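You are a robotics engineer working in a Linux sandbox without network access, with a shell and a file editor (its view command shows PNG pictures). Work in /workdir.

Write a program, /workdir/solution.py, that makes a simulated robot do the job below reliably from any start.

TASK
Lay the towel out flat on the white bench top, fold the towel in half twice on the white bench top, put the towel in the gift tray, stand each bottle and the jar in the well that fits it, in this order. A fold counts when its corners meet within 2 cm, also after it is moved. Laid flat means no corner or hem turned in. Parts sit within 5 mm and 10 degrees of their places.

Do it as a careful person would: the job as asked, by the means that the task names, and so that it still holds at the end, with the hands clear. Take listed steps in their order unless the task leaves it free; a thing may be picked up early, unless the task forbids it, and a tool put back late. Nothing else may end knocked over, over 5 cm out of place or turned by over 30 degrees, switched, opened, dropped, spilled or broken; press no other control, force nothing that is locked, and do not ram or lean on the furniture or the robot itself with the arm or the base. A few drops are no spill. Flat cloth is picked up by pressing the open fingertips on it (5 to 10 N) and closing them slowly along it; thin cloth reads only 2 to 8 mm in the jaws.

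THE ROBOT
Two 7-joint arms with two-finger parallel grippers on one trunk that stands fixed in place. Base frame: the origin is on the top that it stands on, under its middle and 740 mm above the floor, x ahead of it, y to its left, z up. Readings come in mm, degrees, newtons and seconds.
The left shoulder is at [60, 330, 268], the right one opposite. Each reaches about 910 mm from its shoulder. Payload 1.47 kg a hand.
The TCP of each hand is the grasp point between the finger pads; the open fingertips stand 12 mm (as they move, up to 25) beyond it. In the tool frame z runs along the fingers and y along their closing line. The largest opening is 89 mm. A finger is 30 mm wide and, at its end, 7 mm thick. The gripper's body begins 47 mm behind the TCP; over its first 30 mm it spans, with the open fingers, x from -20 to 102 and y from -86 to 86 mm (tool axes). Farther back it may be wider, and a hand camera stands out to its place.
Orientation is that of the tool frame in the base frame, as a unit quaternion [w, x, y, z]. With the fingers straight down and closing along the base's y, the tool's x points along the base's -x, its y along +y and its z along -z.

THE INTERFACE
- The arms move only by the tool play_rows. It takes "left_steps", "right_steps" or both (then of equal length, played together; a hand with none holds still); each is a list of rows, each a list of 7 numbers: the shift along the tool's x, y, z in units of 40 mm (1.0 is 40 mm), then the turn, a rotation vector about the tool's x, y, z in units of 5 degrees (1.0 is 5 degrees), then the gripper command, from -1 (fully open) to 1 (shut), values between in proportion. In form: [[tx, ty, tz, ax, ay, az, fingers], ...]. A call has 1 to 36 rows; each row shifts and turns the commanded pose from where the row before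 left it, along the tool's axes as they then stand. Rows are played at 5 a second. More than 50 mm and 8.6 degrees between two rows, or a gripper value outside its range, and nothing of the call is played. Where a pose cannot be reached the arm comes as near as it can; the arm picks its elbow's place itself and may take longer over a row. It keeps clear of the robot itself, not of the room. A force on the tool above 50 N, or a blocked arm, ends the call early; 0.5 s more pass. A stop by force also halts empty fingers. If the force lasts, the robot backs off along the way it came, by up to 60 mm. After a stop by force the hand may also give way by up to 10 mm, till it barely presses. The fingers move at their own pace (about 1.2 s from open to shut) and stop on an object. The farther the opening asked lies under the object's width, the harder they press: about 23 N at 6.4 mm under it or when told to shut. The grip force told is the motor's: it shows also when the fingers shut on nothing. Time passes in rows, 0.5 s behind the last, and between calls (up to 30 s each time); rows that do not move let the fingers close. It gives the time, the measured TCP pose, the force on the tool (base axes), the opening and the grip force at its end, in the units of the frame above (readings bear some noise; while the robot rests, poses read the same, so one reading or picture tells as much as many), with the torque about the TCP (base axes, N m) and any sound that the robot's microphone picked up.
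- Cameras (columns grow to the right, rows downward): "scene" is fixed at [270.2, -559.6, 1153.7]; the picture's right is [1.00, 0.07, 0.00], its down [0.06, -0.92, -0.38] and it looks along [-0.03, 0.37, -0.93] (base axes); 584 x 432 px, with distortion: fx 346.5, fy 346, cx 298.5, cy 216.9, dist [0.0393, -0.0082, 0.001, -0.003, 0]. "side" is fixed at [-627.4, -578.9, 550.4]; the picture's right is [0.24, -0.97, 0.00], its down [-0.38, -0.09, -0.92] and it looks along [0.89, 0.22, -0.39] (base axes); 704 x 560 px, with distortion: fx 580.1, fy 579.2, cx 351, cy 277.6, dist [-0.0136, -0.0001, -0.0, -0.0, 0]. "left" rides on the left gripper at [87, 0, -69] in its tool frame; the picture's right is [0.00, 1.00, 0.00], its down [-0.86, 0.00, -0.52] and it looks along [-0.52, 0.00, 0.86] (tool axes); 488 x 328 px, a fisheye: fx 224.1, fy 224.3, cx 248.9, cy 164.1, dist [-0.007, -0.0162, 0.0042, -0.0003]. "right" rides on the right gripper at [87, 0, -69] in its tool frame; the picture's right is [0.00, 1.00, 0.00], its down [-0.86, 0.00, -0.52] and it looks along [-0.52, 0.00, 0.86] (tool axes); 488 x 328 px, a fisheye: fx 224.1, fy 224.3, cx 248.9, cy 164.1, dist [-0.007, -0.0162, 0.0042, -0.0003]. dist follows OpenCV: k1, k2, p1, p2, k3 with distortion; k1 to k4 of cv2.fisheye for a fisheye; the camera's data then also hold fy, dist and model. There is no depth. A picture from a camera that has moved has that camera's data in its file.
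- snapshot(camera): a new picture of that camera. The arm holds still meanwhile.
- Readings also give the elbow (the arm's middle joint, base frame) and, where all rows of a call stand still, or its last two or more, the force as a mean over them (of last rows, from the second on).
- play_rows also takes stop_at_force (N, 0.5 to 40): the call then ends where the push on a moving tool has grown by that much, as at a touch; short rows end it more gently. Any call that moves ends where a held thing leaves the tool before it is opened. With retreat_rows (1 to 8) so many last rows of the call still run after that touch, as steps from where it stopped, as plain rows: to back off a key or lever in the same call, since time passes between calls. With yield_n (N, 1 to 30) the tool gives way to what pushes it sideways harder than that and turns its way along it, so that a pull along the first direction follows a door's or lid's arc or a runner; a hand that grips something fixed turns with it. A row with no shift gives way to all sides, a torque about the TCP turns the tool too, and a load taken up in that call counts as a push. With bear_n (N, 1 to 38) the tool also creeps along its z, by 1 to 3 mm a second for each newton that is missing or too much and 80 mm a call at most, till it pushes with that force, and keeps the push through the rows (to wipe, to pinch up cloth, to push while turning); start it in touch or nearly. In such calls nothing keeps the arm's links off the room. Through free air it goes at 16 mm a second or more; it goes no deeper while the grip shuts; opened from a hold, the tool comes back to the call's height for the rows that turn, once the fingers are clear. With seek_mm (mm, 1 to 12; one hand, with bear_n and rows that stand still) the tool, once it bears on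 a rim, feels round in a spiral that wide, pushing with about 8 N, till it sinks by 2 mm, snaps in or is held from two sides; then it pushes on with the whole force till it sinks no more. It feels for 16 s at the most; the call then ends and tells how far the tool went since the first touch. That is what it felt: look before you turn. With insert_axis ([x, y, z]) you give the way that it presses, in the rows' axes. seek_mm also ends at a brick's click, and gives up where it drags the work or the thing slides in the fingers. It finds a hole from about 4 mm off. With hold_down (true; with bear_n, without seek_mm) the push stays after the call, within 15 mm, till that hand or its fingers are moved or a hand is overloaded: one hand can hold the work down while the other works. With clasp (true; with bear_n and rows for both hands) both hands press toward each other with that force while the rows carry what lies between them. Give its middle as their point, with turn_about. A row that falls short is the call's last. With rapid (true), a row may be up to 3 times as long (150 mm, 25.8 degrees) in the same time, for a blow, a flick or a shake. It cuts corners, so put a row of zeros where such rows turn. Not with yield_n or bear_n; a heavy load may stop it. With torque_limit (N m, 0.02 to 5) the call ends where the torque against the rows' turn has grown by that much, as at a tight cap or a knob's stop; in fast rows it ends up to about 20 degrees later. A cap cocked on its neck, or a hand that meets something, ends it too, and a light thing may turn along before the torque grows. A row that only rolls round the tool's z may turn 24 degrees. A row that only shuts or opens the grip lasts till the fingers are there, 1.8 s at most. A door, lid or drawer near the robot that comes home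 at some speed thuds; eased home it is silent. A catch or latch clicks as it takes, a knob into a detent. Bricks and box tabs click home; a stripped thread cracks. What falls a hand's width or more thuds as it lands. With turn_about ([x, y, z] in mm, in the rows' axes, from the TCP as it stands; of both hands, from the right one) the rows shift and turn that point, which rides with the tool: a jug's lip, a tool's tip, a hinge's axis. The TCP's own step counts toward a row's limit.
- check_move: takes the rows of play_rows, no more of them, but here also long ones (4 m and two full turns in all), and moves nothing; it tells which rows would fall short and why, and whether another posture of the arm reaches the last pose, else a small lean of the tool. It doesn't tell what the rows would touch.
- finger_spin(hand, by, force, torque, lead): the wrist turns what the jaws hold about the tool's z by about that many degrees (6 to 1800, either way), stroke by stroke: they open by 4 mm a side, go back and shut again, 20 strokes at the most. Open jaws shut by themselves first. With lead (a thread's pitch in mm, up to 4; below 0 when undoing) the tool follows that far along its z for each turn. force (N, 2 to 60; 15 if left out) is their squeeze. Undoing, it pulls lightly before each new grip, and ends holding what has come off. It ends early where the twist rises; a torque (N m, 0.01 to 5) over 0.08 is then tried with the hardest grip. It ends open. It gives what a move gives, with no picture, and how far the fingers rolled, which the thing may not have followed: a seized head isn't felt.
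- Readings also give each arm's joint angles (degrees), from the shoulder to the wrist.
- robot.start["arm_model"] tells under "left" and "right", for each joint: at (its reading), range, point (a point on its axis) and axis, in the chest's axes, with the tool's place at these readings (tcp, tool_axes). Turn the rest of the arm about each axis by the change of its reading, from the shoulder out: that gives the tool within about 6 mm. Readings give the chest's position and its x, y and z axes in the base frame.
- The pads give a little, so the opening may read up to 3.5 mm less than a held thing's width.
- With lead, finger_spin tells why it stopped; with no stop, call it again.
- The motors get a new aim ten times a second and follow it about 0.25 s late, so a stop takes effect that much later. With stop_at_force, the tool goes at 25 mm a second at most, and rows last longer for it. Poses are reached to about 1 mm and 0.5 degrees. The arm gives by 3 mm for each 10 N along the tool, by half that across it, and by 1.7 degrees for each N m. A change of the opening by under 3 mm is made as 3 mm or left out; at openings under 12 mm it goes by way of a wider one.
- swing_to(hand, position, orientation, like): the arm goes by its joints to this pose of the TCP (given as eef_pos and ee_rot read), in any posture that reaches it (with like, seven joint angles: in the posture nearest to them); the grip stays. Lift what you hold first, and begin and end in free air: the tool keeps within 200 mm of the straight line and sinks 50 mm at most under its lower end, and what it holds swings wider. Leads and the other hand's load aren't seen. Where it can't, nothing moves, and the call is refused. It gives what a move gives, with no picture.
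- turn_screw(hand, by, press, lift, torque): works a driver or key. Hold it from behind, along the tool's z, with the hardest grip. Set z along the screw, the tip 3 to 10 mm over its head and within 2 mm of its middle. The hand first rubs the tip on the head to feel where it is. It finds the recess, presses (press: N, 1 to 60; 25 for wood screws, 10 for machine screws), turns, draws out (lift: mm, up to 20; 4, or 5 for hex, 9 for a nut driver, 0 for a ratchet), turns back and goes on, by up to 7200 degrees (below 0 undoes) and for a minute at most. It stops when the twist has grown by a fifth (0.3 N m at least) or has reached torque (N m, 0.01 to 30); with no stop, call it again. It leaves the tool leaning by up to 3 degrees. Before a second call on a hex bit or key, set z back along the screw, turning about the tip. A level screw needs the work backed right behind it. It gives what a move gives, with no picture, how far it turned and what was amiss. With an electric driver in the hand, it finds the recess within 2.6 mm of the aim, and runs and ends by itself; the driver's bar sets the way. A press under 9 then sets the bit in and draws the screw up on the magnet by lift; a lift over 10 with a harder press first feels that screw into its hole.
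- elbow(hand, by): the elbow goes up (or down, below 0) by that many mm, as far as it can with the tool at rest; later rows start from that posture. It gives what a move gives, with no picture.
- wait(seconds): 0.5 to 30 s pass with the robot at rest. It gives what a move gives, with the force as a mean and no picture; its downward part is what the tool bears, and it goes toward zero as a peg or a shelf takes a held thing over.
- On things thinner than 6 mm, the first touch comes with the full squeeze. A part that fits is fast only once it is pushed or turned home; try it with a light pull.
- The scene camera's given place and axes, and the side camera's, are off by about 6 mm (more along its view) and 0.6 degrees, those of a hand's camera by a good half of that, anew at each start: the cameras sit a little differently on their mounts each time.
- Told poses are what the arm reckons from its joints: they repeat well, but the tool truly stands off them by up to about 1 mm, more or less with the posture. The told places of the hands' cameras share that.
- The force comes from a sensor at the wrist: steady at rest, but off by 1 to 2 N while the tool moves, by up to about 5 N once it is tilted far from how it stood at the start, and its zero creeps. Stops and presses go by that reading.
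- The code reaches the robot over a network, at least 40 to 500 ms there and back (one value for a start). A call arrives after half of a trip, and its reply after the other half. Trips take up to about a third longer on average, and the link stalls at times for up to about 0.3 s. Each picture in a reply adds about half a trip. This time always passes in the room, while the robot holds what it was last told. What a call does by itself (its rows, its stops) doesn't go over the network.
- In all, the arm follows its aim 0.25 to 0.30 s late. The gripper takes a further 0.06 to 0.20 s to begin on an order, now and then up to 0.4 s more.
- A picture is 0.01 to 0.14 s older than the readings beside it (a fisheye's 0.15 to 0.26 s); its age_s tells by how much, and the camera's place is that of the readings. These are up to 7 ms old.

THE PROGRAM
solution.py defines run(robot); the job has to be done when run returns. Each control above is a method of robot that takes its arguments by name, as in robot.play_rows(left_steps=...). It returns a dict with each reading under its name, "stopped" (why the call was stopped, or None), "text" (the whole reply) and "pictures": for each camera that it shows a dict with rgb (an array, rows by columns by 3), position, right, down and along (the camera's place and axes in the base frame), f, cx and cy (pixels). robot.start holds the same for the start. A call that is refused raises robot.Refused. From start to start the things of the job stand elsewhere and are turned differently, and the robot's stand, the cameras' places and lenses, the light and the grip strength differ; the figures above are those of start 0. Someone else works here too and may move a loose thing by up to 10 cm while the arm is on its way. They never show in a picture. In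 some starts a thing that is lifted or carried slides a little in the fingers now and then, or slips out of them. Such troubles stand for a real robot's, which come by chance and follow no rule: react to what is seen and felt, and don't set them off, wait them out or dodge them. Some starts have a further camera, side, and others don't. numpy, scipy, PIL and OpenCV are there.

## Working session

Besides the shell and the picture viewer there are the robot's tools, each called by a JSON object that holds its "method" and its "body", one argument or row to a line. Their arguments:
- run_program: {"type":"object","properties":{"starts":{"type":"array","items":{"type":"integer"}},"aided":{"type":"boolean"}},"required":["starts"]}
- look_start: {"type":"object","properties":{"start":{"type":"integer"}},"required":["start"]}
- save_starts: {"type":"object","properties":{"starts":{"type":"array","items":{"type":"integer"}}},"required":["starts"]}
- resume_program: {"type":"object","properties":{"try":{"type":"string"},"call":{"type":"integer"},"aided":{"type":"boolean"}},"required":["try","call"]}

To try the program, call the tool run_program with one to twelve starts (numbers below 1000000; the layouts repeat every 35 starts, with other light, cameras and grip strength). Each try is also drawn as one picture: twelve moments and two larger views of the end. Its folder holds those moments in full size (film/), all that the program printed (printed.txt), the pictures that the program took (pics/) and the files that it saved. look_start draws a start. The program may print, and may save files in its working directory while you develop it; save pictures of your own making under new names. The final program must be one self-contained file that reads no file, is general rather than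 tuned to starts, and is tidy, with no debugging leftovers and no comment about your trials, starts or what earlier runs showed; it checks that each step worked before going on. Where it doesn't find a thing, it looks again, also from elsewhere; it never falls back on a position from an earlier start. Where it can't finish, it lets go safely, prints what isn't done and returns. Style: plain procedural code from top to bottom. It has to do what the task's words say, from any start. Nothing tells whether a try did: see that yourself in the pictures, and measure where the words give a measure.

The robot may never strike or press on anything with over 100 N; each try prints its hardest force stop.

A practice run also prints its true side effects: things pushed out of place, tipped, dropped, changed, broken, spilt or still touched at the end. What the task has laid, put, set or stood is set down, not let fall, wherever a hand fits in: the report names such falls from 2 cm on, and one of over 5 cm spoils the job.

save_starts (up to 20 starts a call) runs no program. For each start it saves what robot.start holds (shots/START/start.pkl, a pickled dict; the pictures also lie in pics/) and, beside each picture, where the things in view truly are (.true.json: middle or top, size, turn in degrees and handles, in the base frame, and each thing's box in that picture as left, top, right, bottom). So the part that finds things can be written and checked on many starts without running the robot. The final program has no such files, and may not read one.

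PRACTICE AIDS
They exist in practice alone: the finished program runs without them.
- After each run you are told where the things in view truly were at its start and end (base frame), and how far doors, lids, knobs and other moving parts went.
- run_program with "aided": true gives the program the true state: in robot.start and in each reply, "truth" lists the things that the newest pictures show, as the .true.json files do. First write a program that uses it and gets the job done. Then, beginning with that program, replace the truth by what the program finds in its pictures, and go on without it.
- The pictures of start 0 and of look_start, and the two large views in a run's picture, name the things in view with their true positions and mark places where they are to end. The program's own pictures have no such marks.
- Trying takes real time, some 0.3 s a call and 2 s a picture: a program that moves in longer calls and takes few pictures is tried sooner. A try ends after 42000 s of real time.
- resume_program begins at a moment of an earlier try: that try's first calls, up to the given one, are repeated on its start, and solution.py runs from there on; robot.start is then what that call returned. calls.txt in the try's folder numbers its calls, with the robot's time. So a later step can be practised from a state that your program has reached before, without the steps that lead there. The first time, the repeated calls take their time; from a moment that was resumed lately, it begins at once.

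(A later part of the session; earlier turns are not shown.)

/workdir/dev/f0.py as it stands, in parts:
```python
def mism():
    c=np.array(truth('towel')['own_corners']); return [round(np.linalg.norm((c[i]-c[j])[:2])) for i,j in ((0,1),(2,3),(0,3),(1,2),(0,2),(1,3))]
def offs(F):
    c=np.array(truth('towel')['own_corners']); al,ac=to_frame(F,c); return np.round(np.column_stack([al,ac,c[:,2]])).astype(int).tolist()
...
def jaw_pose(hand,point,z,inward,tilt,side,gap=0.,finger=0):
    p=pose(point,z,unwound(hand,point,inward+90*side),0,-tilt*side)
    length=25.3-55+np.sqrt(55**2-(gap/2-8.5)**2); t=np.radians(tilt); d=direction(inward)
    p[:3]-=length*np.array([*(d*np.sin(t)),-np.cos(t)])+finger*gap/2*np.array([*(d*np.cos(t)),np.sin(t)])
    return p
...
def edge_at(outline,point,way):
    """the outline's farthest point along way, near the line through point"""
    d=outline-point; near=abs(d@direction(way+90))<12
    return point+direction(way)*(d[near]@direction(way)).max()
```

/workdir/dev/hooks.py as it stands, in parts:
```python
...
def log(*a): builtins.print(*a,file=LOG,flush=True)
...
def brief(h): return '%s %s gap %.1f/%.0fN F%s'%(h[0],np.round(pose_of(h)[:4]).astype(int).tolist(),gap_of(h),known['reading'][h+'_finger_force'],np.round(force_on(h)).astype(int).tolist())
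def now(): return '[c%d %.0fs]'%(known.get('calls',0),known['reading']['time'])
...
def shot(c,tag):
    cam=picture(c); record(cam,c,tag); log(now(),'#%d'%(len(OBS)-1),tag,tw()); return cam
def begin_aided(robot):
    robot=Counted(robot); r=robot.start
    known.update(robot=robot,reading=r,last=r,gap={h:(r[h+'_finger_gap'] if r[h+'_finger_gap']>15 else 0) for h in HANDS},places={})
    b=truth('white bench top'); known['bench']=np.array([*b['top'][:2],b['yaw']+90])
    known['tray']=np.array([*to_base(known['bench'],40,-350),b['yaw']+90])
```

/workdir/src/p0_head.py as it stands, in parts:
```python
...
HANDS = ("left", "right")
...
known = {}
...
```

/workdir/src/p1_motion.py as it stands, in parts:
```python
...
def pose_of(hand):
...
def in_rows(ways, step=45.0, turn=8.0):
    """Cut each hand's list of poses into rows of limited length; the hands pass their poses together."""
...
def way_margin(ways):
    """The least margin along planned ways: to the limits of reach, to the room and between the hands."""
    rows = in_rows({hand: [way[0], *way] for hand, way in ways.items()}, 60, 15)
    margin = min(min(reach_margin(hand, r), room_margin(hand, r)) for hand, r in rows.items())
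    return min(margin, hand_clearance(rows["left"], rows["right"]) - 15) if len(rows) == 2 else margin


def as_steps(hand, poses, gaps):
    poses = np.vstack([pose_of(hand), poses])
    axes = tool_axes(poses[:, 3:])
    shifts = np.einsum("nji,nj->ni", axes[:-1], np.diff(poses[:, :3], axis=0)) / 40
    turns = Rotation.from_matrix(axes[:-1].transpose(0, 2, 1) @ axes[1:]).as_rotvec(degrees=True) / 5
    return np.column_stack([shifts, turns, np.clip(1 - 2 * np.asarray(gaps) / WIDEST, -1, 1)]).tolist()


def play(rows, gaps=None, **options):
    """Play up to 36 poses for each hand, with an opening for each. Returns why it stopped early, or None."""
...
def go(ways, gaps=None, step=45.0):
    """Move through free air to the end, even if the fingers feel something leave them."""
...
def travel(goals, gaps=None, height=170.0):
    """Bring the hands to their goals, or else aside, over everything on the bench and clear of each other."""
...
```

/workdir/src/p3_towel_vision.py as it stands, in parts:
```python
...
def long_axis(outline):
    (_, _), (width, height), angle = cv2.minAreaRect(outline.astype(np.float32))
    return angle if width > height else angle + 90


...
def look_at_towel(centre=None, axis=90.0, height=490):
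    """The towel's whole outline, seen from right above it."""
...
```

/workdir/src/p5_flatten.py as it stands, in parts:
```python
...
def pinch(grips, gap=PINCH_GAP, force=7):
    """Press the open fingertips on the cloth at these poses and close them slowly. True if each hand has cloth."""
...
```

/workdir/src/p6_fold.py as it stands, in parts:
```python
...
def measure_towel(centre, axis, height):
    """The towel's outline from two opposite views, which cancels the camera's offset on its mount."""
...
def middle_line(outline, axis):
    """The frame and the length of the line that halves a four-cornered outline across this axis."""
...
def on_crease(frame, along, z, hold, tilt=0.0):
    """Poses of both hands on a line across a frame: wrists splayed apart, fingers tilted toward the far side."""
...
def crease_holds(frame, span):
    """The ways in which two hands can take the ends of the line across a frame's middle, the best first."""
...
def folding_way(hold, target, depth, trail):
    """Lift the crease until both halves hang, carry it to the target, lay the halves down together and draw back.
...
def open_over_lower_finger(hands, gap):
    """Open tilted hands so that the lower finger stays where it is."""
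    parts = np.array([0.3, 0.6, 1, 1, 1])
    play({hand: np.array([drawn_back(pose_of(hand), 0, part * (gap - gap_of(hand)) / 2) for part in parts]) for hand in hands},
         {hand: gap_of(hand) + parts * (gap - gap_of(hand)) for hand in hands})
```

```bash
cd /workdir && cat src/p2_vision.py src/p3_towel_vision.py src/p6_fold.py
```

```text
# ---------------------------------------------------------------- pictures

def picture(camera):
    return known["robot"].snapshot(camera=camera)["pictures"][camera]


def project(pic, points):
    d = np.asarray(points, float) - pic["position"]
    x, y, z, k = d @ pic["right"], d @ pic["down"], d @ pic["along"], pic["dist"]
    if pic["model"] == "fisheye":
        r = np.hypot(x, y) + 1e-9
        theta = np.arctan2(r, z)
        t2 = np.minimum(theta, 1.5) ** 2
        scale = theta * (1 + t2 * (k[0] + t2 * (k[1] + t2 * (k[2] + t2 * k[3])))) / r
        u, v = x * scale, y * scale
    else:
        x, y = (np.clip(c / np.maximum(z, 1e-3), -1.4, 1.4) for c in (x, y))
        r2 = x * x + y * y
        scale = 1 + r2 * (k[0] + r2 * (k[1] + r2 * k[4]))
        u = x * scale + 2 * k[2] * x * y + k[3] * (r2 + 2 * x * x)
        v = y * scale + k[2] * (r2 + 2 * y * y) + 2 * k[3] * x * y
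    return np.stack([u * pic["f"] + pic["cx"], v * pic["fy"] + pic["cy"]], -1)


def sample(pic, image, points, z):
    """The values that an image of this camera shows at points (rows by columns by 2) of a level plane."""
    uv = project(pic, np.concatenate([points, np.full(points.shape[:-1] + (1,), z)], -1)).astype(np.float32)
    return cv2.remap(image, uv[..., 0], uv[..., 1], cv2.INTER_LINEAR)


def grid(centre, half, mm):
    ticks = np.arange(-half, half + mm / 2, mm)
    return np.stack(np.meshgrid(centre[0] + ticks, centre[1] + ticks), -1)


def unhidden(pic):
    """1 where a picture shows the room, 0 on a fisheye's dark rim and on the hand's own open fingers."""
    v, u = np.indices(pic["rgb"].shape[:2])
    seen = (u > 1) & (v > 1) & (u < u.max() - 1) & (v < v.max() - 1)
    if pic["model"] == "fisheye":
        x, y = (u - pic["cx"]) / pic["f"], (v - pic["cy"]) / pic["f"]
        seen &= (np.hypot(x, y) < 1.0) & ((y < 0.09) | ((abs(x) < 0.25) & (y < 0.48)))
    return seen.astype(np.float32)


def balanced(pic):
    """The picture's colours, scaled so that the white bench reads 1."""
    rgb = pic["rgb"].astype(np.float32)
    pixels = rgb[unhidden(pic) > 0][::5]
    pale = pixels[np.ptp(pixels, axis=1) < 0.25 * pixels.max(1)]
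    light = pale.sum(1)
    return rgb / np.median(pale[light >= np.percentile(light, 50)], axis=0)


def view_pose(hand, point, height, yaw):
    """The pose that holds the camera over a point, with that point in the middle of the picture's free part."""
    p = pose(point, height, unwound(hand, point, yaw), 15)
    p[:3] -= tool_axes(p[3:]) @ CAMERA_ON_TOOL
    return p


def look_down(point, height, yaws, hands=HANDS):
    """Take a picture from above a point, with the hand and the yaw that get there best. Returns hand and picture."""
    options = []
    for hand, yaw, back in itertools.product(hands, yaws, (0, 50, 100, 150)):
        over = point + back * unit(np.array([380.0, 0.0]) - point)
        goal = view_pose(hand, over, height, yaw)
        margin = min(reach_margin(hand, goal), room_margin(hand, goal))
        now = pose_of(hand)
        effort = np.linalg.norm(goal[:2] - now[:2]) / 5 + abs(goal[3] - now[3])
        options.append((20 * min(margin, 10) - 4 * back - effort, hand, goal))
    _, hand, goal = max(options, key=lambda option: option[0])
    travel({hand: goal}, {hand: WIDEST})
    return hand, picture(hand)


# ---------------------------------------------------------------- seeing the towel

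def resampled(contour):
    """A closed contour with one point a millimetre, running counter-clockwise."""
    if cv2.contourArea(contour.astype(np.float32), True) < 0:
        contour = contour[::-1]
    closed = np.vstack([contour, contour[:1]])
    run = np.concatenate([[0], np.cumsum(np.linalg.norm(np.diff(closed, axis=0), axis=1))])
    at = np.arange(0, run[-1], 1.0)
    return np.column_stack([np.interp(at, run, closed[:, 0]), np.interp(at, run, closed[:, 1])])


def towel_in(pic, centre, half=380, z=3.0, mm=1.0):
    """The towel's outline on a level plane, or None where the picture does not show it."""
    points = grid(centre, half, mm)
    top = sample(pic, balanced(pic), points, z)
    seen = sample(pic, unhidden(pic), points, z) > 0.99
    red, green, blue = np.moveaxis(cv2.GaussianBlur(top, (0, 0), 1.0), -1, 0)
    pink = (red + blue) / 2 - green
    sure = (pink > 0.2 * (red + green + blue + 0.2) / 3) & (red > blue) & (blue > 0.9 * green) & seen
    count, labels, stats, _ = cv2.connectedComponentsWithStats(sure.astype(np.uint8))
    if count < 2 or stats[1:, cv2.CC_STAT_AREA].max() * mm * mm < 3000:
        return None
    sure = (labels == 1 + stats[1:, cv2.CC_STAT_AREA].argmax()).astype(np.uint8)
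    inner = cv2.erode(sure, np.ones((7, 7), np.uint8)).astype(np.float32)
    weight = cv2.GaussianBlur(inner, (0, 0), 6)
    level = cv2.GaussianBlur(pink * inner, (0, 0), 6) / np.maximum(weight, 1e-4)
    mask = ((pink > level / 2) & (weight > 0.003) & seen | (inner > 0)).astype(np.uint8)
    contour = max(cv2.findContours(mask, cv2.RETR_EXTERNAL, cv2.CHAIN_APPROX_NONE)[0], key=cv2.contourArea)[:, 0]
    open_view = cv2.erode(seen.astype(np.uint8), np.ones((7, 7), np.uint8), borderValue=0)
    outline = resampled(points[0, 0] + mm * contour.astype(float))
    return {"outline": outline, "area": cv2.contourArea(outline.astype(np.float32)), "picture": pic,
            "centre": points[mask > 0].mean(0), "whole": open_view[contour[:, 1], contour[:, 0]].all()}


def fitted_line(points):
    middle = points.mean(0)
    way = np.linalg.svd(points - middle, full_matrices=False)[2][0]
    return middle, way * np.sign(way @ (points[-1] - points[0]))


def crossing(line_a, line_b):
    (p, u), (q, v) = line_a, line_b
    return p + u * np.linalg.lstsq(np.column_stack([u, -v]), q - p, rcond=None)[0][0]


def straight_run(outline, start, sense):
    """How far the outline runs straight on from a corner, and its direction there."""
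    length = 20
    for longer in range(30, min(len(outline) // 2, 520), 10):
        points = outline[(start + sense * np.arange(5, longer)) % len(outline)]
        middle, way = fitted_line(points)
        if abs((points - middle) @ [-way[1], way[0]]).max() > 1.5 + 0.015 * longer:
            break
        length = longer
    return length, fitted_line(outline[(start + sense * np.arange(5, min(length, 50))) % len(outline)]), \
        outline[(start + sense * length) % len(outline)]


def shadow_beside(pic, grey, tip, way, outward, length):
    """How much darker the bench is just outside an edge than farther off: a crease throws a shadow, a hem hardly."""
    along = tip + np.arange(8, min(length, 50), 3)[:, None] * way
    profile = np.median(sample(pic, grey, along[:, None] + np.arange(5, 24, 2)[:, None] * outward, 0.0), axis=0)
    return max(0.0, 1 - profile[:2].mean() / max(profile[3:].max(), 1e-3))


def corners_of(towel):
    """The outline's pointed places, each with how much it looks like one of the towel's own corners (0 to 1)."""
    outline, pic = towel["outline"], towel["picture"]
    grey = balanced(pic)[..., 1].copy()
    ahead, behind = np.roll(outline, -16, 0) - outline, outline - np.roll(outline, 16, 0)
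    bend = wrap(np.degrees(np.arctan2(ahead[:, 1], ahead[:, 0]) - np.arctan2(behind[:, 1], behind[:, 0])))
    peaks = (bend > 35) & (bend >= np.max([np.roll(bend, k) for k in range(-14, 15)], axis=0))
    corners = []
    for i in np.nonzero(peaks)[0]:
        runs = [straight_run(outline, i, sense) for sense in (1, -1)]
        ways = [line[1] for _, line, _ in runs]
        angle = wrap(heading(ways[1]) - heading(ways[0]))
        if not 0 < angle < 150:
            continue
        tip = crossing(runs[0][1], runs[1][1])
        blunt = np.linalg.norm(outline - tip, axis=1).min()
        if blunt > 7:
            tip = outline[i]
        shadow = max(shadow_beside(pic, grey, tip, way, direction(heading(way) - 90 * sense), run[0])
                     for way, run, sense in zip(ways, runs, (1, -1)))
        shortest = min(run[0] for run in runs)
        likeness = np.exp(-((angle - 90) / 22) ** 2 - (max(shadow - 0.1, 0) / 0.08) ** 2 - (max(blunt - 3, 0) / 4) ** 2) \
            * min(1.0, 0.4 + shortest / 80)
        corners.append({"tip": tip, "inward": heading(ways[0] + ways[1]), "angle": angle, "shadow": shadow,
                        "likeness": likeness, "edges": [(run[0], unit(run[2] - tip)) for run in runs]})
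    return corners


def long_axis(outline):
    (_, _), (width, height), angle = cv2.minAreaRect(outline.astype(np.float32))
    return angle if width > height else angle + 90


def search_towel():
    """A rough outline of the towel, from the fixed camera or else from the hands'."""
    middle = known["bench"][:2]
    towel = towel_in(picture("scene"), middle, 760, mm=2.0)
    if towel is None:
        travel({})
        towel = towel_in(picture("scene"), middle, 760, mm=2.0)
    for y in (0, 300, -300):
        if towel is None:
            towel = towel_in(look_down(np.array([350.0, y]), 520, (0,))[1], middle, 760, mm=2.0)
    if towel is None:
        raise Trouble("the towel is not to be seen")
    return towel


def look_at_towel(centre=None, axis=90.0, height=490):
    """The towel's whole outline, seen from right above it."""
    towel = None
    for _ in range(4):
        if centre is None:
            rough = search_towel()
            centre, axis = rough["centre"], long_axis(rough["outline"])
        hand, pic = look_down(centre, height, (axis + 90, axis - 90))
        towel = towel_in(pic, centre)
        if towel is not None and towel["whole"]:
            break
        centre, axis = (None, axis) if towel is None else (towel["centre"], long_axis(towel["outline"]))
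        height += 25
    if towel is None:
        raise Trouble("the towel is not to be seen")
    return {**towel, "hand": hand}


# ---------------------------------------------------------------- folding

CREASE_INSET = 20.0     # how far inside the cloth's edge a hand takes the crease
TILT = 35.0


def measure_towel(centre, axis, height):
    """The towel's outline from two opposite views, which cancels the camera's offset on its mount."""
    towel = look_at_towel(centre, axis, height)
    yaws = [pose_of(towel["hand"])[3] + 180 + turn for turn in (0, 20, -20)]
    pic = look_down(towel["centre"], towel["picture"]["position"][2], yaws, [towel["hand"]])[1]
    other = towel_in(pic, towel["centre"])
    if other is not None and other["whole"] and np.linalg.norm(other["centre"] - towel["centre"]) < 25:
        shift = (other["centre"] - towel["centre"]) / 2
        towel.update(outline=towel["outline"] + shift, centre=towel["centre"] + shift)
    return towel


def middle_line(outline, axis):
    """The frame and the length of the line that halves a four-cornered outline across this axis."""
    ends = []
    for side in (90, -90):
        corners = [outline[(outline @ (direction(axis) * sense + direction(axis + side))).argmax()] for sense in (1, -1)]
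        ends.append(outline[np.linalg.norm(outline - np.mean(corners, axis=0), axis=1).argmin()])
    return np.array([*np.mean(ends, axis=0), heading(ends[0] - ends[1]) - 90]), np.linalg.norm(ends[0] - ends[1])


def on_crease(frame, along, z, hold, tilt=0.0):
    """Poses of both hands on a line across a frame: wrists splayed apart, fingers tilted toward the far side."""
    poses = side_by_side(frame, along - 25 * np.sin(np.radians(tilt)), hold["span"], z, hold["yaws"])
    for hand in HANDS:
        sense = np.sin(np.radians(hold["yaws"][hand]))
        poses[hand][4:] = -hold["splay"] * SIDE[hand] * sense, -tilt * sense
        poses[hand][:2] += SIDE[hand] * 25 * np.sin(np.radians(hold["splay"])) * direction(frame[2] + 90)
    return poses


def drawn_back(p, distance, upward=0.0):
    """A pose moved back along its fingers, and along its closing line toward the upper finger."""
    axes = tool_axes(p[3:])
    return np.array([*(p[:3] - distance * axes[:, 2] + upward * np.sign(axes[2, 1]) * axes[:, 1]), *p[3:]])


def crease_holds(frame, span):
    """The ways in which two hands can take the ends of the line across a frame's middle, the best first."""
    holds = []
    for flip, cameras, splay in itertools.product((0, 180), ((90, -90), (-90, -90), (90, 90)), (0, 4, 8, 12)):
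        turned = np.array([*frame[:2], wrap(frame[2] + flip)])
        if abs(turned[2]) < 115:
            yaws = {hand: unwound(hand, to_base(turned, 0, SIDE[hand] * span / 2), turned[2] + yaw) - turned[2]
                    for hand, yaw in zip(HANDS, cameras)}
            hold = {"frame": turned, "span": span, "splay": splay, "yaws": yaws}
            hold["margin"] = way_margin(joined([on_crease(turned, 0, z, hold) for z in (TOUCH_Z, 130)]))
            holds.append(hold)
    return sorted(holds, key=lambda hold: hold["splay"] - min(hold["margin"], 20))


def folding_way(hold, target, depth, trail):
    """Lift the crease until both halves hang, carry it to the target, lay the halves down together and draw back.

    The hems first sweep the bench almost level, which turns them all the same way. The hands' tilt takes up the
    length by which the upper half would otherwise overhang the lower.
    """
    half = depth / 2
    steps = ((half + 50, half + 24), (half - 30, half - 14), (25, 48), (0, TOUCH_Z + 7))
    down = [on_crease(target, trail * (back + 20 - half / 2), z, hold, trail * TILT) for back, z in steps]
    clear = {hand: drawn_back(p, 50, 10) for hand, p in down[-1].items()}
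    upright = on_crease(target, -trail * half / 2, 130, hold)
    return joined([on_crease(hold["frame"], 0, half + 35, hold), *down, clear, upright])


def plan_fold(frame, depth, width, margin_after):
    """The hold, the way and the target that halve a cloth's depth, or None. margin_after rates a target."""
    best = (0, None)
    for hold in crease_holds(frame, width - 2 * CREASE_INSET):
        targets = [np.array([x, y, hold["frame"][2] + turn]) for x, y, turn in
                   itertools.product(range(260, 481, 30), range(-180, 301, 30), range(-45, 46, 15))]
        targets.sort(key=lambda t: np.linalg.norm(t[:2] - frame[:2]) + 2 * abs(t[2] - hold["frame"][2]))
        for target in targets if hold["margin"] > best[0] else []:
            rating = min(hold["margin"], bench_margin(outline_of(target, width, depth / 2), 110) - 15)
            for trail in (1, -1) if rating > best[0] else ():
                way = folding_way(hold, target, depth, trail)
                margin = min(rating, bench_margin(outline_of(target, width, depth / 2 + 80), 110), way_margin(way))
                if margin > best[0]:
                    best = max(best, (min(margin, margin_after(target)), (hold, way, target)), key=lambda b: b[0])
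            if best[0] > 12:
                return best[1]
    return best[1]


def open_over_lower_finger(hands, gap):
    """Open tilted hands so that the lower finger stays where it is."""
    parts = np.array([0.3, 0.6, 1, 1, 1])
    play({hand: np.array([drawn_back(pose_of(hand), 0, part * (gap - gap_of(hand)) / 2) for part in parts]) for hand in hands},
         {hand: gap_of(hand) + parts * (gap - gap_of(hand)) for hand in hands})
```

```bash
cd /workdir && cat src/p5_flatten.py
```

```text
# ---------------------------------------------------------------- laying the towel flat

TOUCH_Z = 28.0      # height of the TCP when the shut fingertips rest on one layer of cloth
TIP_INSET = 16.0    # how far inside a corner the middle of the jaws is set
PINCH_GAP = 46.0


def bench_margin(points, from_columns=200):
    """How far these points are inside the free part of the bench: left of the tray and away from the arms' columns."""
    along, across = to_frame(known["bench"], points)
    columns = [np.linalg.norm(points - SHOULDER[hand][:2], axis=-1).min() - from_columns for hand in HANDS]
    return min((BENCH_SIZE[0] / 2 - abs(along)).min(), (BENCH_SIZE[1] / 2 - abs(across)).min(), *columns,
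               (to_frame(known["tray"], points)[1] - TRAY_SIZE[1] / 2).min(), np.linalg.norm(points, axis=-1).min() - 150)


def outline_of(frame, width, depth):
    """The corners of a cloth in a frame: far left, far right, near left, near right."""
    return to_base(frame, np.array([1, 1, -1, -1]) * depth / 2, np.array([1, -1, 1, -1]) * width / 2)


def place_for(width, depth):
    """A frame for a cloth of this size, with room round it and each half within one hand's reach."""
    if (width, depth) not in known["places"]:
        best = (-np.inf, None)
        for x, y, angle in itertools.product(range(340, 501, 20), range(-100, 301, 20), range(-45, 46, 15)):
            frame = np.array([x, y, angle], float)
            corners = outline_of(frame, width, depth)
            margin = bench_margin(corners) - 20
            for hand, own in (("left", corners[0::2]), ("right", corners[1::2])):
                radii = np.linalg.norm(own - SHOULDER[hand][:2], axis=1)
                margin = min(margin, 690 - radii.max())
            margin = min(margin, BENCH_SIZE[0] / 2 - 60 - to_frame(known["bench"], corners)[0].max())
            score = min(margin, 40) - 0.3 * abs(angle) - 0.05 * np.hypot(x - 410, y)
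            best = max(best, (score, frame), key=lambda entry: entry[0])
        known["places"][width, depth] = best[1]
    return known["places"][width, depth]


def pinch(grips, gap=PINCH_GAP, force=7):
    """Press the open fingertips on the cloth at these poses and close them slowly. True if each hand has cloth."""
    travel({hand: at_height(p, 130) for hand, p in grips.items()}, {hand: gap for hand in grips}, 130)
    go({hand: [at_height(p, 60)] for hand, p in grips.items()})
    move({hand: [p] for hand, p in grips.items()}, step=14)
    openings = np.concatenate([np.full(4, gap), np.linspace(gap, 0, 10), np.zeros(2)])
    for _ in range(3):
        stopped = play({hand: np.tile(pose_of(hand), (len(openings), 1)) for hand in grips},
                       {hand: openings for hand in grips}, bear_n=force)
        if not let_slip(stopped):
            break
        openings = np.concatenate([np.linspace(max(gap_of(hand) for hand in grips), 0, 8), np.zeros(2)])
    go({hand: [at_height(pose_of(hand), pose_of(hand)[2] + 25)] for hand in grips})
    return holding(grips)


def holding(hands):
    return all(gap_of(hand) > 1.2 for hand in hands)


def let_go(hands, gap=PINCH_GAP):
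    """Open the fingers where they are and lift them clear."""
    set_fingers({hand: gap for hand in hands}, 4)
    go({hand: [at_height(pose_of(hand), pose_of(hand)[2] + 30), at_height(pose_of(hand), 150)] for hand in hands})


def put_down(hands):
    """Lower whatever cloth the hands still have onto the bench and let it go."""
    if any(holding([hand]) for hand in hands):
        go({hand: [at_height(pose_of(hand), 100)] for hand in hands})
        move({hand: [at_height(pose_of(hand), TOUCH_Z + 8)] for hand in hands}, step=12, stop_at_force=5)
    let_go(hands)


def tip_grips(hand, corner):
    """The two poses that take a corner with one finger on the bench before its tip and one on the cloth."""
    point = corner["tip"] + TIP_INSET * direction(corner["inward"])
    return [pose(point, TOUCH_Z + 5, unwound(hand, point, corner["inward"] + turn)) for turn in (90, -90)]


def grip_margin(hand, grip):
    over_tray = to_frame(known["tray"], grip)[1] - TRAY_SIZE[1] / 2 - 30
    return min(way_margin({hand: [grip, at_height(grip, 130)]}), over_tray)


def slant(depth, lead):
    """(distance left to go, height) along the way down that draws a hanging cloth of this depth out on the bench.

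    The slant is flatter by lead where the cloth first touches down, which keeps its lower end from turning under.
    """
    low = TOUCH_Z + 5
    return [(depth + 10 + lead, depth + 40), (0.65 * depth, low + 0.62 * depth), (25, low + 12), (0, low)]


def plan_one_hand(corner):
    """The best way for one hand to hang the towel from this corner and draw it out across the bench."""
    frame = place_for(540, 200)
    plans = []
    for hand, lead, end, shift in itertools.product(HANDS, (110, 55, 0, -60), (270, 230, 190), (0, -40)):
        line = [(to_base(frame, shift, SIDE[hand] * (back - end)), z) for back, z in slant(TOWEL_DIAGONAL + 10, lead)]
        for grip in tip_grips(hand, corner):
            yaw = unwound(hand, line[-1][0], frame[2] + 90 * SIDE[hand] + wrap(grip[3] - corner["inward"]))
            way = [at_height(grip, 200)] + [pose(point, z, yaw) for point, z in line]
            margin = min(grip_margin(hand, grip), way_margin({hand: way}), bench_margin(line[0][0]) - 30)
            score = 10 * min(margin, 5) + lead / 2 + end / 2 + shift / 4 - abs(yaw - grip[3]) / 10
            plans.append((score, margin, hand, grip, way))
    return max(plans, key=lambda plan: plan[0])[1:]


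def spread_with_one_hand(hand, grip, way):
    """Hang the towel from one point and draw it out. Returns where it lies then, if it was held to the end."""
    if not pinch({hand: grip}):
        return let_go([hand])
    go({hand: way[:2]})
    shake = [at_height(way[1], way[1][2] - drop) for drop in (45, 90, 45, 0, 45, 90, 45, 0, 0, 0, 0)]
    go({hand: shake}, step=49)
    go({hand: way[2:]}, step=35)
    kept = holding([hand])
    let_go([hand])
    if kept:
        drawn = way[-1][:2] - way[1][:2]
        return {"centre": way[-1][:2] - 230 * unit(drawn), "axis": heading(drawn), "held": [way[-1][:2]], "span": 0}


def side_by_side(frame, along, span, z, yaws):
    """Poses of both hands, span apart across a frame."""
    return {hand: pose(to_base(frame, along, SIDE[hand] * span / 2), z, frame[2] + yaws[hand]) for hand in HANDS}


def joined(steps):
    return {hand: [step[hand] for step in steps] for hand in steps[0]}


def laying_way(frame, span, depth, trail, yaws, lead):
    """Both hands come down at a slant, so that the hanging cloth is drawn out toward the side trail of them."""
    return joined([side_by_side(frame, trail * (back + 11 - depth / 2), span, z, yaws) for back, z in slant(depth, lead)])


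def plan_laying(span, size, trail, yaws):
    """The frame and the way that lay a hanging cloth of this size (width, depth) with the longest lead."""
    plans = []
    for side, lead, shift in itertools.product((trail, -trail), range(90, -150, -30), range(-60, 81, 20)):
        frame = place_for(*size).copy()
        frame[:2] = to_base(frame, shift, 0)
        way = laying_way(frame, span, size[1], side, yaws, lead)
        margin = min(way_margin(way), bench_margin(outline_of(frame, *size)) - 25)
        plans.append((10 * min(margin, 0) + lead - abs(shift) / 4 + 100 * (side == trail), frame, way))
    return max(plans, key=lambda plan: plan[0])[1:]


def plan_two_hands(a, b):
    """The best way for two hands to take these corners and hold them up side by side, or None."""
    frame = place_for(TOWEL_LONG, TOWEL_SHORT)
    plans = []
    for corners in ({"left": a, "right": b}, {"left": b, "right": a}):
        line = heading(corners["left"]["tip"] - corners["right"]["tip"])
        if abs(wrap(line - 90)) > 105:
            continue
        turn = wrap(frame[2] + 90 - line)
        leans = {hand: wrap(corners[hand]["inward"] - line - 90 - 90 * SIDE[hand]) for hand in HANDS}
        for pair in itertools.product(*(tip_grips(hand, corners[hand]) for hand in HANDS)):
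            grips = dict(zip(HANDS, pair))
            span = np.linalg.norm(pair[0][:2] - pair[1][:2])
            middle = (pair[0][:2] + pair[1][:2]) / 2
            yaws = {hand: grips[hand][3] + turn - frame[2] + np.clip(leans[hand], -45, 45) - leans[hand]
                    for hand in HANDS}
            steps = []
            for part in (0.25, 0.5, 0.75, 1):
                here = np.array([*(middle + part * (to_base(frame, -100, 0) - middle)), line - 90 + part * turn])
                steps.append(side_by_side(here, 0, span - 10, 30 + 460 * min(1, 0.15 + part), yaws))
                for hand in HANDS:
                    steps[-1][hand][3] = grips[hand][3] + part * (frame[2] + yaws[hand] - grips[hand][3])
            lift = joined(steps)
            margin = min(way_margin({hand: [grips[hand], *lift[hand]] for hand in HANDS}),
                         *(grip_margin(hand, grips[hand]) for hand in HANDS))
            laid = max(way_margin(laying_way(frame, 410, TOWEL_SHORT, trail, yaws, 0)) for trail in (1, -1))
            trail = 1 if leans["left"] > leans["right"] else -1
            plans.append((min(margin, 25) + min(laid, 25) - abs(turn) / 20, margin, grips, lift, yaws, trail))
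    best = max(plans, key=lambda plan: plan[0], default=None)
    return best[2:] if best and best[1] > 0 else None


def pull_taut(frame, along, z, yaws):
    """Move the hands apart until the cloth between them is taut. Returns how far apart they are then."""
    def tension():
        return (force_on("right") - force_on("left"))[:2] @ direction(frame[2] + 90) / 2

    known["reading"] = known["robot"].wait(seconds=0.5)
    slack = tension()
    for _ in range(4):
        stopped = move(joined([side_by_side(frame, along, 505, z, yaws)]), step=10, stop_at_force=2.0)
        known["reading"] = known["robot"].wait(seconds=0.5)
        if not stopped or not holding(HANDS) or tension() - slack > 0.7:
            break
    span = np.linalg.norm(pose_of("left")[:2] - pose_of("right")[:2])
    return span - 4 - 4 * max(tension() - slack, 0)


def spread_with_two_hands(grips, lift, yaws, trail):
    """Hang the towel taut between two points and lay it down. Returns where it lies, if it was held to the end."""
    if not pinch(grips):
        return put_down(HANDS)
    go(lift)
    span = pull_taut(place_for(TOWEL_LONG, TOWEL_SHORT), -100, lift["left"][-1][2], yaws) if holding(HANDS) else 0
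    if not holding(HANDS):
        return put_down(HANDS)
    size = (TOWEL_SHORT, TOWEL_LONG) if span < 320 else (TOWEL_LONG, TOWEL_SHORT) if span < 440 else (TOWEL_DIAGONAL, 225)
    frame, way = plan_laying(span, size, trail, yaws)
    go({hand: way[hand][:1] * 6 for hand in HANDS}, step=30)
    go(way, step=30)
    kept = holding(HANDS)
    let_go(HANDS)
    if kept:
        return {"centre": frame[:2], "axis": frame[2] + (90 if span > 320 else 0),
                "held": [way[hand][-1][:2] for hand in HANDS], "span": span}


def edge_between(a, b):
    """'long' or 'short' if two corners look like the ends of that edge of the towel, else None."""
    gap = b["tip"] - a["tip"]
    length = np.linalg.norm(gap)
    aims = [max((way @ unit(gap) * sign, run) for run, way in corner["edges"]) for corner, sign in ((a, 1), (b, -1))]
    aligned = [cosine > 0.96 for cosine, _ in aims]
    seen = sum(run for cosine, run in aims if cosine > 0.96)
    if all(aligned) or seen > 0.55 * length:
        if TOWEL_SHORT + 35 < length < TOWEL_LONG + 25:
            return "long"
        if abs(length - TOWEL_SHORT) < 35:
            return "short"
    return None


def ranked_pairs(corners, last):
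    """Pairs of corners, the most promising first."""
    pairs = []
    for a, b in itertools.combinations(corners, 2):
        edge = edge_between(a, b)
        length = np.linalg.norm(a["tip"] - b["tip"])
        worth = {"long": 3.0, "short": 1.2, None: 0.2 if length > TOWEL_LONG + 25 else 0.5 + length / 600}[edge]
        if last and last["span"] and a["held"] and b["held"]:
            worth *= 0.05
        elif last and last["span"] > TOWEL_LONG and not a["held"] and not b["held"]:
            worth *= 0.2
        pairs.append((worth * a["trust"] * b["trust"], a, b))
    return sorted(pairs, key=lambda pair: -pair[0])


def flat_corners(towel):
    """The four corners, in order round the outline, if the towel lies flat with nothing turned in; else None."""
    corners = [corner for corner in corners_of(towel) if abs(corner["angle"] - 90) < 25]
    if len(corners) != 4 or not towel["whole"]:
        return None
    tips = np.array([corner["tip"] for corner in corners])
    sides = np.linalg.norm(np.roll(tips, -1, 0) - tips, axis=1)
    wanted = np.roll([TOWEL_LONG, TOWEL_SHORT] * 2, int(sides[0] < sides[1]))
    shape = tips.astype(np.float32)
    astray = max(abs(cv2.pointPolygonTest(shape, tuple(point), True)) for point in towel["outline"][::5])
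    flat = abs(sides - wanted).max() < 15 and astray < 12 and towel["area"] > 0.95 * TOWEL_LONG * TOWEL_SHORT
    return corners if flat else None


def spread_once(towel, last, attempt):
    """Take the best two corners, or else the best one, and spread the towel from them."""
    corners = corners_of(towel)
    for corner in corners:
        corner["held"] = bool(last) and any(np.linalg.norm(corner["tip"] - p) < 50 for p in last["held"])
        corner["trust"] = max(corner["likeness"], 0.3 * (corner["held"] and corner["angle"] < 110))
    for worth, a, b in ranked_pairs(corners, last)[:6]:
        plan = plan_two_hands(a, b) if worth > 0.06 else None
        if plan:
            return spread_with_two_hands(*plan)
    for corner in corners:
        corner["worth"] = corner["likeness"] * (0.3 if corner["held"] else 1) + (150 - corner["angle"]) / 600
    middle = {"tip": towel["centre"], "inward": 37.0 * attempt, "worth": 0}
    for corner in sorted(corners + [middle], key=lambda c: -c["worth"]):
        margin, *plan = plan_one_hand(corner)
        if margin > 0:
            return spread_with_one_hand(*plan)
    raise Trouble("no part of the towel is within reach")


def lay_flat():
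    """Spread the towel until it lies flat. Returns its corners."""
    last = None
    for attempt in range(14):
        towel = look_at_towel(last["centre"], last["axis"]) if last else look_at_towel()
        corners = flat_corners(towel)
        if corners:
            return corners
        last = spread_once(towel, last, attempt)
    raise Trouble("the towel would not lie flat")
```

```bash
cd /workdir && for f in dev/hooks.py dev/f0.py dev/e6.py dev/e11.py dev/e13.py dev/e17.py dev/e18.py dev/mk.sh dev/var.sh tools/last.sh tools/off.py tools/obsview.py tools/mont.py; do echo "=== $f"; cat $f; done
```

```text
=== dev/hooks.py
# ---- practice-only logging
import pickle, builtins, time as _time
np.set_printoptions(suppress=True,linewidth=220,precision=1)
LOG=open('log.txt','w'); OBS=[]
def log(*a): builtins.print(*a,file=LOG,flush=True)
def truth(name,r=None):
    for t in (r or known['last']).get('truth',[]):
        if t['name']==name: return t
def brief(h): return '%s %s gap %.1f/%.0fN F%s'%(h[0],np.round(pose_of(h)[:4]).astype(int).tolist(),gap_of(h),known['reading'][h+'_finger_force'],np.round(force_on(h)).astype(int).tolist())
def now(): return '[c%d %.0fs]'%(known.get('calls',0),known['reading']['time'])
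class Counted:
    def __init__(s,r): s.r=r; s.start=r.start; s.Refused=r.Refused
    def __getattr__(s,n):
        f=getattr(s.r,n)
        def g(**k):
            known['calls']=known.get('calls',0)+1; out=f(**k); known['last']=out
            if out.get('stopped') and 'as much as was asked' not in out['stopped']: log('   STOP',now(),out['stopped'][:150])
            if 'short' in out['text'] and n!='check_move': log('   SHORT',now(),[l for l in out['text'].split('\n') if 'short' in l][0][:200])
            return out
        return g
def record(cam,name,tag,**more):
    OBS.append(dict(cam=cam,truth=truth('towel'),all=known['last'].get('truth'),tag=tag,name=name,call=known.get('calls',0),poses={h:pose_of(h) for h in HANDS},**more))
    with open('obs.pkl','ab') as f: pickle.dump(OBS[-1],f)
def tw():
    t=truth('towel'); return t and (np.int32(t['own_corners']).tolist(),t['lies_open'],t['top_z'])
def wrap_fn(name,after):
    if name not in globals(): return
    f=globals()[name]
    def g(*a,**k):
        out=f(*a,**k); after(out,*a,**k); return out
    globals()[name]=g
def _look(out,*a,**k):
    record(out['picture'],'hand','top',centre=out['centre'])
    log(now(),'#%d look'%(len(OBS)-1),'area %.2f'%(out['area']/TOWEL_LONG/TOWEL_SHORT),out['whole'],tw())
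wrap_fn('look_at_towel',_look)
def _pinch(out,grips,*a,**k):
    log(now(),' pinch',out,*[brief(h) for h in grips])
    with open('grips.pkl','ab') as f: pickle.dump((len(OBS)-1,grips),f)
wrap_fn('pinch',_pinch)
wrap_fn('pull_taut',lambda out,*a,**k: log(now(),' span %.0f'%out,*[brief(h) for h in HANDS]))
def _lg(hands,*a,**k):
    log(now(),' let_go',*[brief(h) for h in hands]); return _let_go(hands,*a,**k)
_let_go=let_go; let_go=_lg
def shot(c,tag):
    cam=picture(c); record(cam,c,tag); log(now(),'#%d'%(len(OBS)-1),tag,tw()); return cam
def begin_aided(robot):
    robot=Counted(robot); r=robot.start
    known.update(robot=robot,reading=r,last=r,gap={h:(r[h+'_finger_gap'] if r[h+'_finger_gap']>15 else 0) for h in HANDS},places={})
    b=truth('white bench top'); known['bench']=np.array([*b['top'][:2],b['yaw']+90])
    known['tray']=np.array([*to_base(known['bench'],40,-350),b['yaw']+90])
=== dev/f0.py
def mism():
    c=np.array(truth('towel')['own_corners']); return [round(np.linalg.norm((c[i]-c[j])[:2])) for i,j in ((0,1),(2,3),(0,3),(1,2),(0,2),(1,3))]
def offs(F):
    c=np.array(truth('towel')['own_corners']); al,ac=to_frame(F,c); return np.round(np.column_stack([al,ac,c[:,2]])).astype(int).tolist()
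def fold2h(t,axis,depth,gap,after,opening):
    F,w=middle_line(t['outline'],axis); t0=_time.process_time(); hold,way,T=plan_fold(F,depth,w,after); log(F,w,hold,T,'cpu %.1f'%(_time.process_time()-t0))
    pinch(on_crease(hold['frame'],0,34,hold),gap); log(tw())
    go({h:way[h][:1]+way[h][1:2]*5 for h in HANDS},step=25); shot('left','h'); log(offs(T))
    pass
    go({h:way[h][2:5] for h in HANDS},step=48); shot('left','h'); log(offs(T),*[brief(h) for h in HANDS])
    open_over_lower_finger(HANDS,opening); shot('left','h')
    go({h:way[h][5:] for h in HANDS},step=25); log(now(),offs(T),mism())
    return T
def jaw_pose(hand,point,z,inward,tilt,side,gap=0.,finger=0):
    p=pose(point,z,unwound(hand,point,inward+90*side),0,-tilt*side)
    length=25.3-55+np.sqrt(55**2-(gap/2-8.5)**2); t=np.radians(tilt); d=direction(inward)
    p[:3]-=length*np.array([*(d*np.sin(t)),-np.cos(t)])+finger*gap/2*np.array([*(d*np.cos(t)),np.sin(t)])
    return p
def raw(rows,gaps=None,**o):
    global hand_clearance
    keep=hand_clearance; hand_clearance=lambda a,b: 99
    try: return move(rows,gaps,**o) if not o.pop('rows',0) else play(rows,gaps,**o)
    finally: hand_clearance=keep
def edge_at(outline,point,way):
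    """the outline's farthest point along way, near the line through point"""
    d=outline-point; near=abs(d@direction(way+90))<12
    return point+direction(way)*(d[near]@direction(way)).max()
=== dev/e6.py
def run(robot):
    begin_aided(robot)
    last=None
    try:
      for attempt in range(6):
        towel = look_at_towel(last["centre"], last["axis"]) if last else look_at_towel()
        if flat_corners(towel) or truth('towel')['lies_open']>0.97: log('FLAT',bool(flat_corners(towel))); break
        if attempt==5: break
        last = spread_once(towel, last, attempt)
    except Exception:
        import traceback; log(traceback.format_exc())
=== dev/e11.py
def run(robot):
    begin_aided(robot)
    t=look_at_towel(np.array([446.,0]),90,490)
    T=fold2h(t,long_axis(t['outline']),437,50,lambda t: crease_holds(t+[0,0,90],178)[0]['margin'],24)
    t=measure_towel(T[:2],T[2]+90,400); log(mism(),cv2.minAreaRect(t['outline'].astype(np.float32)))
    T=fold2h(t,long_axis(t['outline']),272,54,lambda t: 650-np.linalg.norm(t[:2]-SHOULDER['right'][:2]),30)
    t=look_at_towel(T[:2],T[2],300); log(mism(),cv2.minAreaRect(t['outline'].astype(np.float32)))
=== dev/e13.py
def variant(inset,gap,force,tilt,steps,speed=20):
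    F=np.array([419.4,24.9,-22.4]); w=218.4; half=136
    F[:2]=to_base(F,0,(20-inset)/2)
    hold={'frame':F,'span':w-20-inset,'splay':0,'yaws':{'left':90.,'right':-90.}}
    log('before',offs(F))
    pinch(on_crease(F,0,34,hold),gap,force); log('pinched',offs(F))
    T=F.copy(); T[:2]=to_base(F,-30,0)
    go(joined([on_crease(F,0,half+35,hold)]*3),step=25); log('hang',offs(F),*[brief(h) for h in HANDS]); shot('left','h')
    way=joined([on_crease(T,-(back+20-half/2),z,hold,-tilt if i<len(steps)-2 else -35) for i,(back,z) in enumerate(steps)])
    go({h:way[h][:1]*4 for h in HANDS},step=25); log('tilted',offs(T))
    for k in range(1,len(steps)):
        go({h:way[h][k:k+1] for h in HANDS},step=speed); log('  ',steps[k],offs(T))
    shot('left','h')
    open_over_lower_finger(HANDS,26); shot('left','h')
    go({h:[drawn_back(way[h][-1],50,10)] for h in HANDS},step=25); log(now(),offs(T),mism()); shot('left','h')
FLAT=((136+70,136+24),(136+20,136-6),(136-50,136-26),(25,48),(0,36))
def run(robot):
    begin_aided(robot); known['gap']={h:24 for h in HANDS}
    variant(VARIANT)
=== dev/e17.py
def run(robot):
    begin_aided(robot); known['gap']={h:24 for h in HANDS}
    F=np.array([419.4,24.9,-22.4]); h='right'
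    log(offs(F)); p=pose(F,30,0)
    travel({h:at_height(p,130)},{h:WIDEST},130); move({h:[at_height(p,45)]}); move({h:[at_height(p,20)]},step=10,stop_at_force=3)
    play({h:np.tile(pose_of(h),(4,1))},bear_n=5); p=pose_of(h); log(brief(h),offs(F))
    move({h:[p+[0,0,0,45,0,0]]},bear_n=5); log(brief(h),offs(F+[0,0,45]))
    move({h:[p+[0,0,0,90,0,0]]},bear_n=5); log(brief(h),offs(F+[0,0,90]))
    go({h:[at_height(pose_of(h),130)]}); look_at_towel(F[:2],F[2]+90,350); log(mism())
    p=pose(F,30,90); travel({h:at_height(p,130)},{h:WIDEST},130); move({h:[at_height(p,45)]}); move({h:[at_height(p,20)]},step=10,stop_at_force=3)
    play({h:np.tile(pose_of(h),(4,1))},bear_n=5); p=pose_of(h)
    move({h:[p+[0,-150,0,0,0,0]]},step=20,bear_n=5); log(brief(h),offs(F+[0,-150,90]))
    go({h:[at_height(pose_of(h),130)]}); look_at_towel(F[:2]+[0,-150],F[2]+90,350); log(mism())
=== dev/e18.py
def run(robot):
    begin_aided(robot); known['gap']={h:24 for h in HANDS}
    t=measure_towel(np.array([370.,60]),90,480); F=np.array([0,0,0.]); log(offs(F))
    h='left'
    for y,kind in ((210,'pivot'),(-90,'scoop')):
        e=edge_at(t['outline'],np.array([370.,y]),0); log(kind,e); side=-1 if y<0 else 1
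        J=lambda dx,z,tilt,g,f: jaw_pose(h,e+[-dx,0],z,180,tilt,side,g,f)
        if kind=='scoop':
            travel({h:J(-25,110,45,42,-1)},{h:42},130); go({h:[J(-25,30,45,42,-1),J(-15,6.5,45,42,-1)]},step=15); log(brief(h))
            go({h:[J(22,6.5,45,42,-1)]},step=8); log('in',offs(F),brief(h)); shot(h,'h')
            gs=np.r_[np.linspace(42,0,9)[1:],0,0]; lag=np.r_[42,gs[:-1]]
            play({h:np.array([J(22,7,45,max(g,6),-1) for g in lag])},{h:gs}); tilt=45; dx=22
        else:
            th=lambda g: min(40,np.degrees(np.arcsin(9/(g+7))))
            travel({h:J(46,110,th(62),62,1)},{h:62},130); go({h:[J(46,30,th(62),62,1),J(46,9,th(62),62,1)]},step=10); log('in',offs(F),brief(h)); shot(h,'h')
            gs=np.r_[np.linspace(62,0,15)[1:],0,0]; lag=np.r_[62,gs[:-1]]
            play({h:np.array([J(46,10,th(max(g,9)),max(g,9),1) for g in lag])},{h:gs}); tilt=th(9); dx=42
        log('shut',offs(F),brief(h)); shot(h,'h')
        go({h:[J(dx+8,45,tilt,6,-1),J(dx+25,85,tilt,6,-1)]},step=15); log('up',offs(F),brief(h)); shot(h,'h')
        if kind=='pivot':
            go({h:[J(dx+8,45,tilt,6,-1),J(dx-5,9,tilt,6,-1)]},step=15); open_over_lower_finger([h],26); go({h:[drawn_back(pose_of(h),50,10)]},step=15); log('back',offs(F)); shot(h,'h')
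    travel_keep=jaw_pose('right',np.array([350.,-230]),60,90,50,1,45,-1)
    go({'right':[at_height(travel_keep,200),travel_keep]},{'right':45}); shot('right','h')
=== dev/mk.sh
#!/bin/bash
cd /workdir; python3 - "$@" <<'P'
import sys,ast
s='\n\n\n'.join(open(f).read().strip('\n') for f in sys.argv[1:])+'\n'
ast.parse(s); open('solution.py','w').write(s)
P
=== dev/var.sh
#!/bin/bash
# var.sh file "args"
cd /workdir; sed "s/VARIANT/$2/" $1 > /tmp/var.py; dev/mk.sh src/p*.py dev/hooks.py dev/f0.py /tmp/var.py
=== tools/last.sh
#!/bin/bash
# last.sh [cols size R]: log and pictures of the newest run
cd /workdir; d=$(ls -d runs/* | tail -1); cut -c1-${W:-330} $d/log.txt | sed 's/np.float64//g'; FLOW=1 R=${3:-200} python3 tools/obsview.py view/a.png ${1:-5} ${2:-280} all $d
=== tools/off.py
# offline helper: exec(open('/workdir/tools/off.py').read()); loads the program and sets bench/tray
import sys,pickle,glob,os,json,time
exec('\n'.join(open(f).read() for f in sorted(glob.glob('/workdir/src/p*.py'))))
np.set_printoptions(suppress=True,linewidth=200,precision=1)
def load(f):
    out=[]
    if not os.path.exists(f): return out
    with open(f,'rb') as h:
        while True:
            try: out.append(pickle.load(h))
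            except EOFError: return out
def true_things(n):
    d={}
    for f in sorted(glob.glob('/workdir/shots/%d/pics/*.true.json'%(n%35))):
        j=json.load(open(f))
        for t in (j if isinstance(j,list) else j.get('things',j.get('truth'))): d[t['name']]=t
    return d
def setup(n):
    T=true_things(n); b=T['white bench top']
    known.update(places={},bench=np.array([*b['top'][:2],b['yaw']+90]),gap={h:WIDEST for h in HANDS})
    known['tray']=np.array([*to_base(known['bench'],40,-350),b['yaw']+90])
    known['reading']=pickle.load(open('/workdir/shots/%d/start.pkl'%(n%35),'rb'))
    return T
=== tools/obsview.py
import sys,pickle,glob,os
exec(''.join(open(f).read() for f in sorted(glob.glob('/workdir/src/p[0-3]*.py'))))
def load(f):
    out=[]
    if not os.path.exists(f): return out
    with open(f,'rb') as h:
        while True:
            try: out.append(pickle.load(h))
            except EOFError: return out
# obsview.py out cols size tags(comma or all) rundirs[:i,j] ; each run starts a new row
if __name__=='__main__':
  out,cols,sz,tags=sys.argv[1],int(sys.argv[2]),int(sys.argv[3]),sys.argv[4].split(',')
  R=int(os.environ.get('R',290)); tiles=[]
  for d in sys.argv[5:]:
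    d,_,sel=d.partition(':'); sel=[int(v) for v in sel.split(',')] if sel else None
    G=load(d+'/grips.pkl')
    for k,o in enumerate(load(d+'/obs.pkl')):
        if (tags!=['all'] and o['tag'] not in tags) or (sel and k not in sel): continue
        cam,t=o['cam'],o['truth']
        if o['tag']!='top':
            im=cam['rgb'].copy()
            if t:
                for i,c in enumerate(t['own_corners']): cv2.putText(im,str(i),tuple(int(v) for v in project(cam,c)),0,0.5,(255,255,0),1)
            if t and cam['model']!='fisheye':
                u,v=project(cam,t['centre']); r=130; im=cv2.getRectSubPix(im,(2*r,2*r),(float(u),float(v)))
            else: im=im[:,80:408]
            im=cv2.resize(im,(sz,sz),interpolation=cv2.INTER_AREA)
        else:
            c=o['centre']; mm=2*R/sz
            im=sample(cam,balanced(cam),grid(c,R,mm),3.)[:sz,:sz]; im=np.ascontiguousarray(np.clip(im*215,0,255).astype(np.uint8).transpose(1,0,2)[::-1,::-1])
            px=lambda q:(int((c[1]+R-q[1])/mm),int((c[0]+R-q[0])/mm))
            if t:
                for i,q in enumerate(t['own_corners']): cv2.circle(im,px(q),2,(0,255,255),-1); cv2.putText(im,'%d'%i,px(q),0,0.4,(255,255,0),1)
            tw=towel_in(cam,c)
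            for q in corners_of(tw) if tw else []:
                if q['likeness']>0.08: cv2.putText(im,'%d'%(q['likeness']*10),px(q['tip']-22*direction(q['inward'])+[-8,8]),0,0.4,(0,0,0),1)
            for i,g in G:
                if i==k:
                    for h,p in g.items(): cv2.line(im,px(p[:2]+23*direction(p[3]+90)),px(p[:2]-23*direction(p[3]+90)),(0,160,0) if h=='left' else (0,0,255),2)
        cv2.putText(im,'%s #%d %s %s'%(os.path.basename(d.rstrip('/')).replace('start',''),k,o['tag'],t and t['lies_open']),(2,12),0,0.42,(0,0,255),1)
        tiles.append(im)
    while len(tiles)%cols and not os.environ.get('FLOW'): tiles.append(np.zeros((sz,sz,3),np.uint8))
  while len(tiles)%cols: tiles.append(np.zeros((sz,sz,3),np.uint8))
  cv2.imwrite(out,np.vstack([np.hstack(tiles[i:i+cols]) for i in range(0,len(tiles),cols)])[...,::-1])
=== tools/mont.py
import sys,glob,os
from PIL import Image, ImageDraw
# usage: mont.py out cols width files...
out,cols,w=sys.argv[1],int(sys.argv[2]),int(sys.argv[3]); fs=sys.argv[4:]
ims=[Image.open(f).convert('RGB') for f in fs]
h=max(int(im.size[1]*w/im.size[0]) for im in ims)
W=Image.new('RGB',(cols*w,((len(ims)+cols-1)//cols)*h))
for i,(im,f) in enumerate(zip(ims,fs)):
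    im=im.resize((w,int(im.size[1]*w/im.size[0])),Image.LANCZOS); ImageDraw.Draw(im).text((3,3),os.path.basename(f)[:-4],fill=(255,255,0))
    W.paste(im,((i%cols)*w,(i//cols)*h))
W.save(out)
```

```bash
cd /workdir
cat >> dev/f0.py <<'E'
def chk(hand,poses,gap=40):
    rows=in_rows({hand:[pose_of(hand),*poses]},400,40)[hand]
    r=known['robot'].check_move(**{hand+'_steps':as_steps(hand,rows,np.full(len(rows),gap))})
    log('  check',hand,r['every row is in reach'],'' if r['every row is in reach'] else r['text'][:400].replace('\n',' '))
    return r['every row is in reach']
def fold_to(t,T,trail=-1,inset=20):
    F,w=middle_line(t['outline'],long_axis(t['outline'])+90)
    hold=crease_holds(F,w-2*inset)[0]; way=folding_way(hold,T,272,trail); log(F,w,hold,'margin %.0f'%way_margin(way))
    pinch(on_crease(hold['frame'],0,34,hold),50)
    go({h:way[h][:1]+way[h][1:2]*5 for h in HANDS},step=25)
    go({h:way[h][2:5] for h in HANDS},step=48); log(offs(T),*[brief(h) for h in HANDS])
    open_over_lower_finger(HANDS,24)
    go({h:way[h][5:] for h in HANDS},step=25); log(now(),offs(T),mism())
E
cat > dev/e19.py <<'E'
def run(robot):
    begin_aided(robot)
    t=look_at_towel(np.array([446.,0]),90,490); T=np.array([330.,80,0]); F=np.array([0,0,0.])
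    fold_to(t,T)
    t=measure_towel(T[:2],90,480); log(now(),offs(F))
    h='left'; end=edge_at(t['outline'],T[:2],-90); e=edge_at(t['outline'],end+[0,25],0); log(end,e)
    J=lambda dx,z,tilt,g,f: jaw_pose(h,e+[-dx,0],z,180,tilt,-1,g,f)
    K=lambda dy,z,g: jaw_pose('right',end+[0,dy],z,90,45,-1,g,-1)
    travel({h:J(-25,110,45,42,-1),'right':K(-110,110,50)},{h:42,'right':50},130); go({h:[J(-25,30,45,42,-1),J(-15,6.5,45,42,-1)],'right':[K(-90,20,50)]},step=15); log(now(),brief(h)); shot('right','h')
    go({h:[J(22,6.5,45,42,-1)]},step=8); log('in',offs(F),brief(h)); shot(h,'h'); shot('right','h')
    gs=np.r_[np.linspace(42,0,9)[1:],0,0]; lag=np.r_[42,gs[:-1]]
    play({h:np.array([J(22,7,45,max(g,6),-1) for g in lag])},{h:gs})
    log(now(),'shut',offs(F),brief(h)); shot(h,'h'); shot('right','h')
    for dx,z in ((30,40),(38,65),(48,90)):
        go({h:[J(dx,z,45,6,-1)]},step=15); log(now(),'up',offs(F),brief(h)); shot('right','h')
    shot(h,'h')
E
dev/mk.sh src/p*.py dev/hooks.py dev/f0.py dev/e19.py
```

```text
(no output)
```

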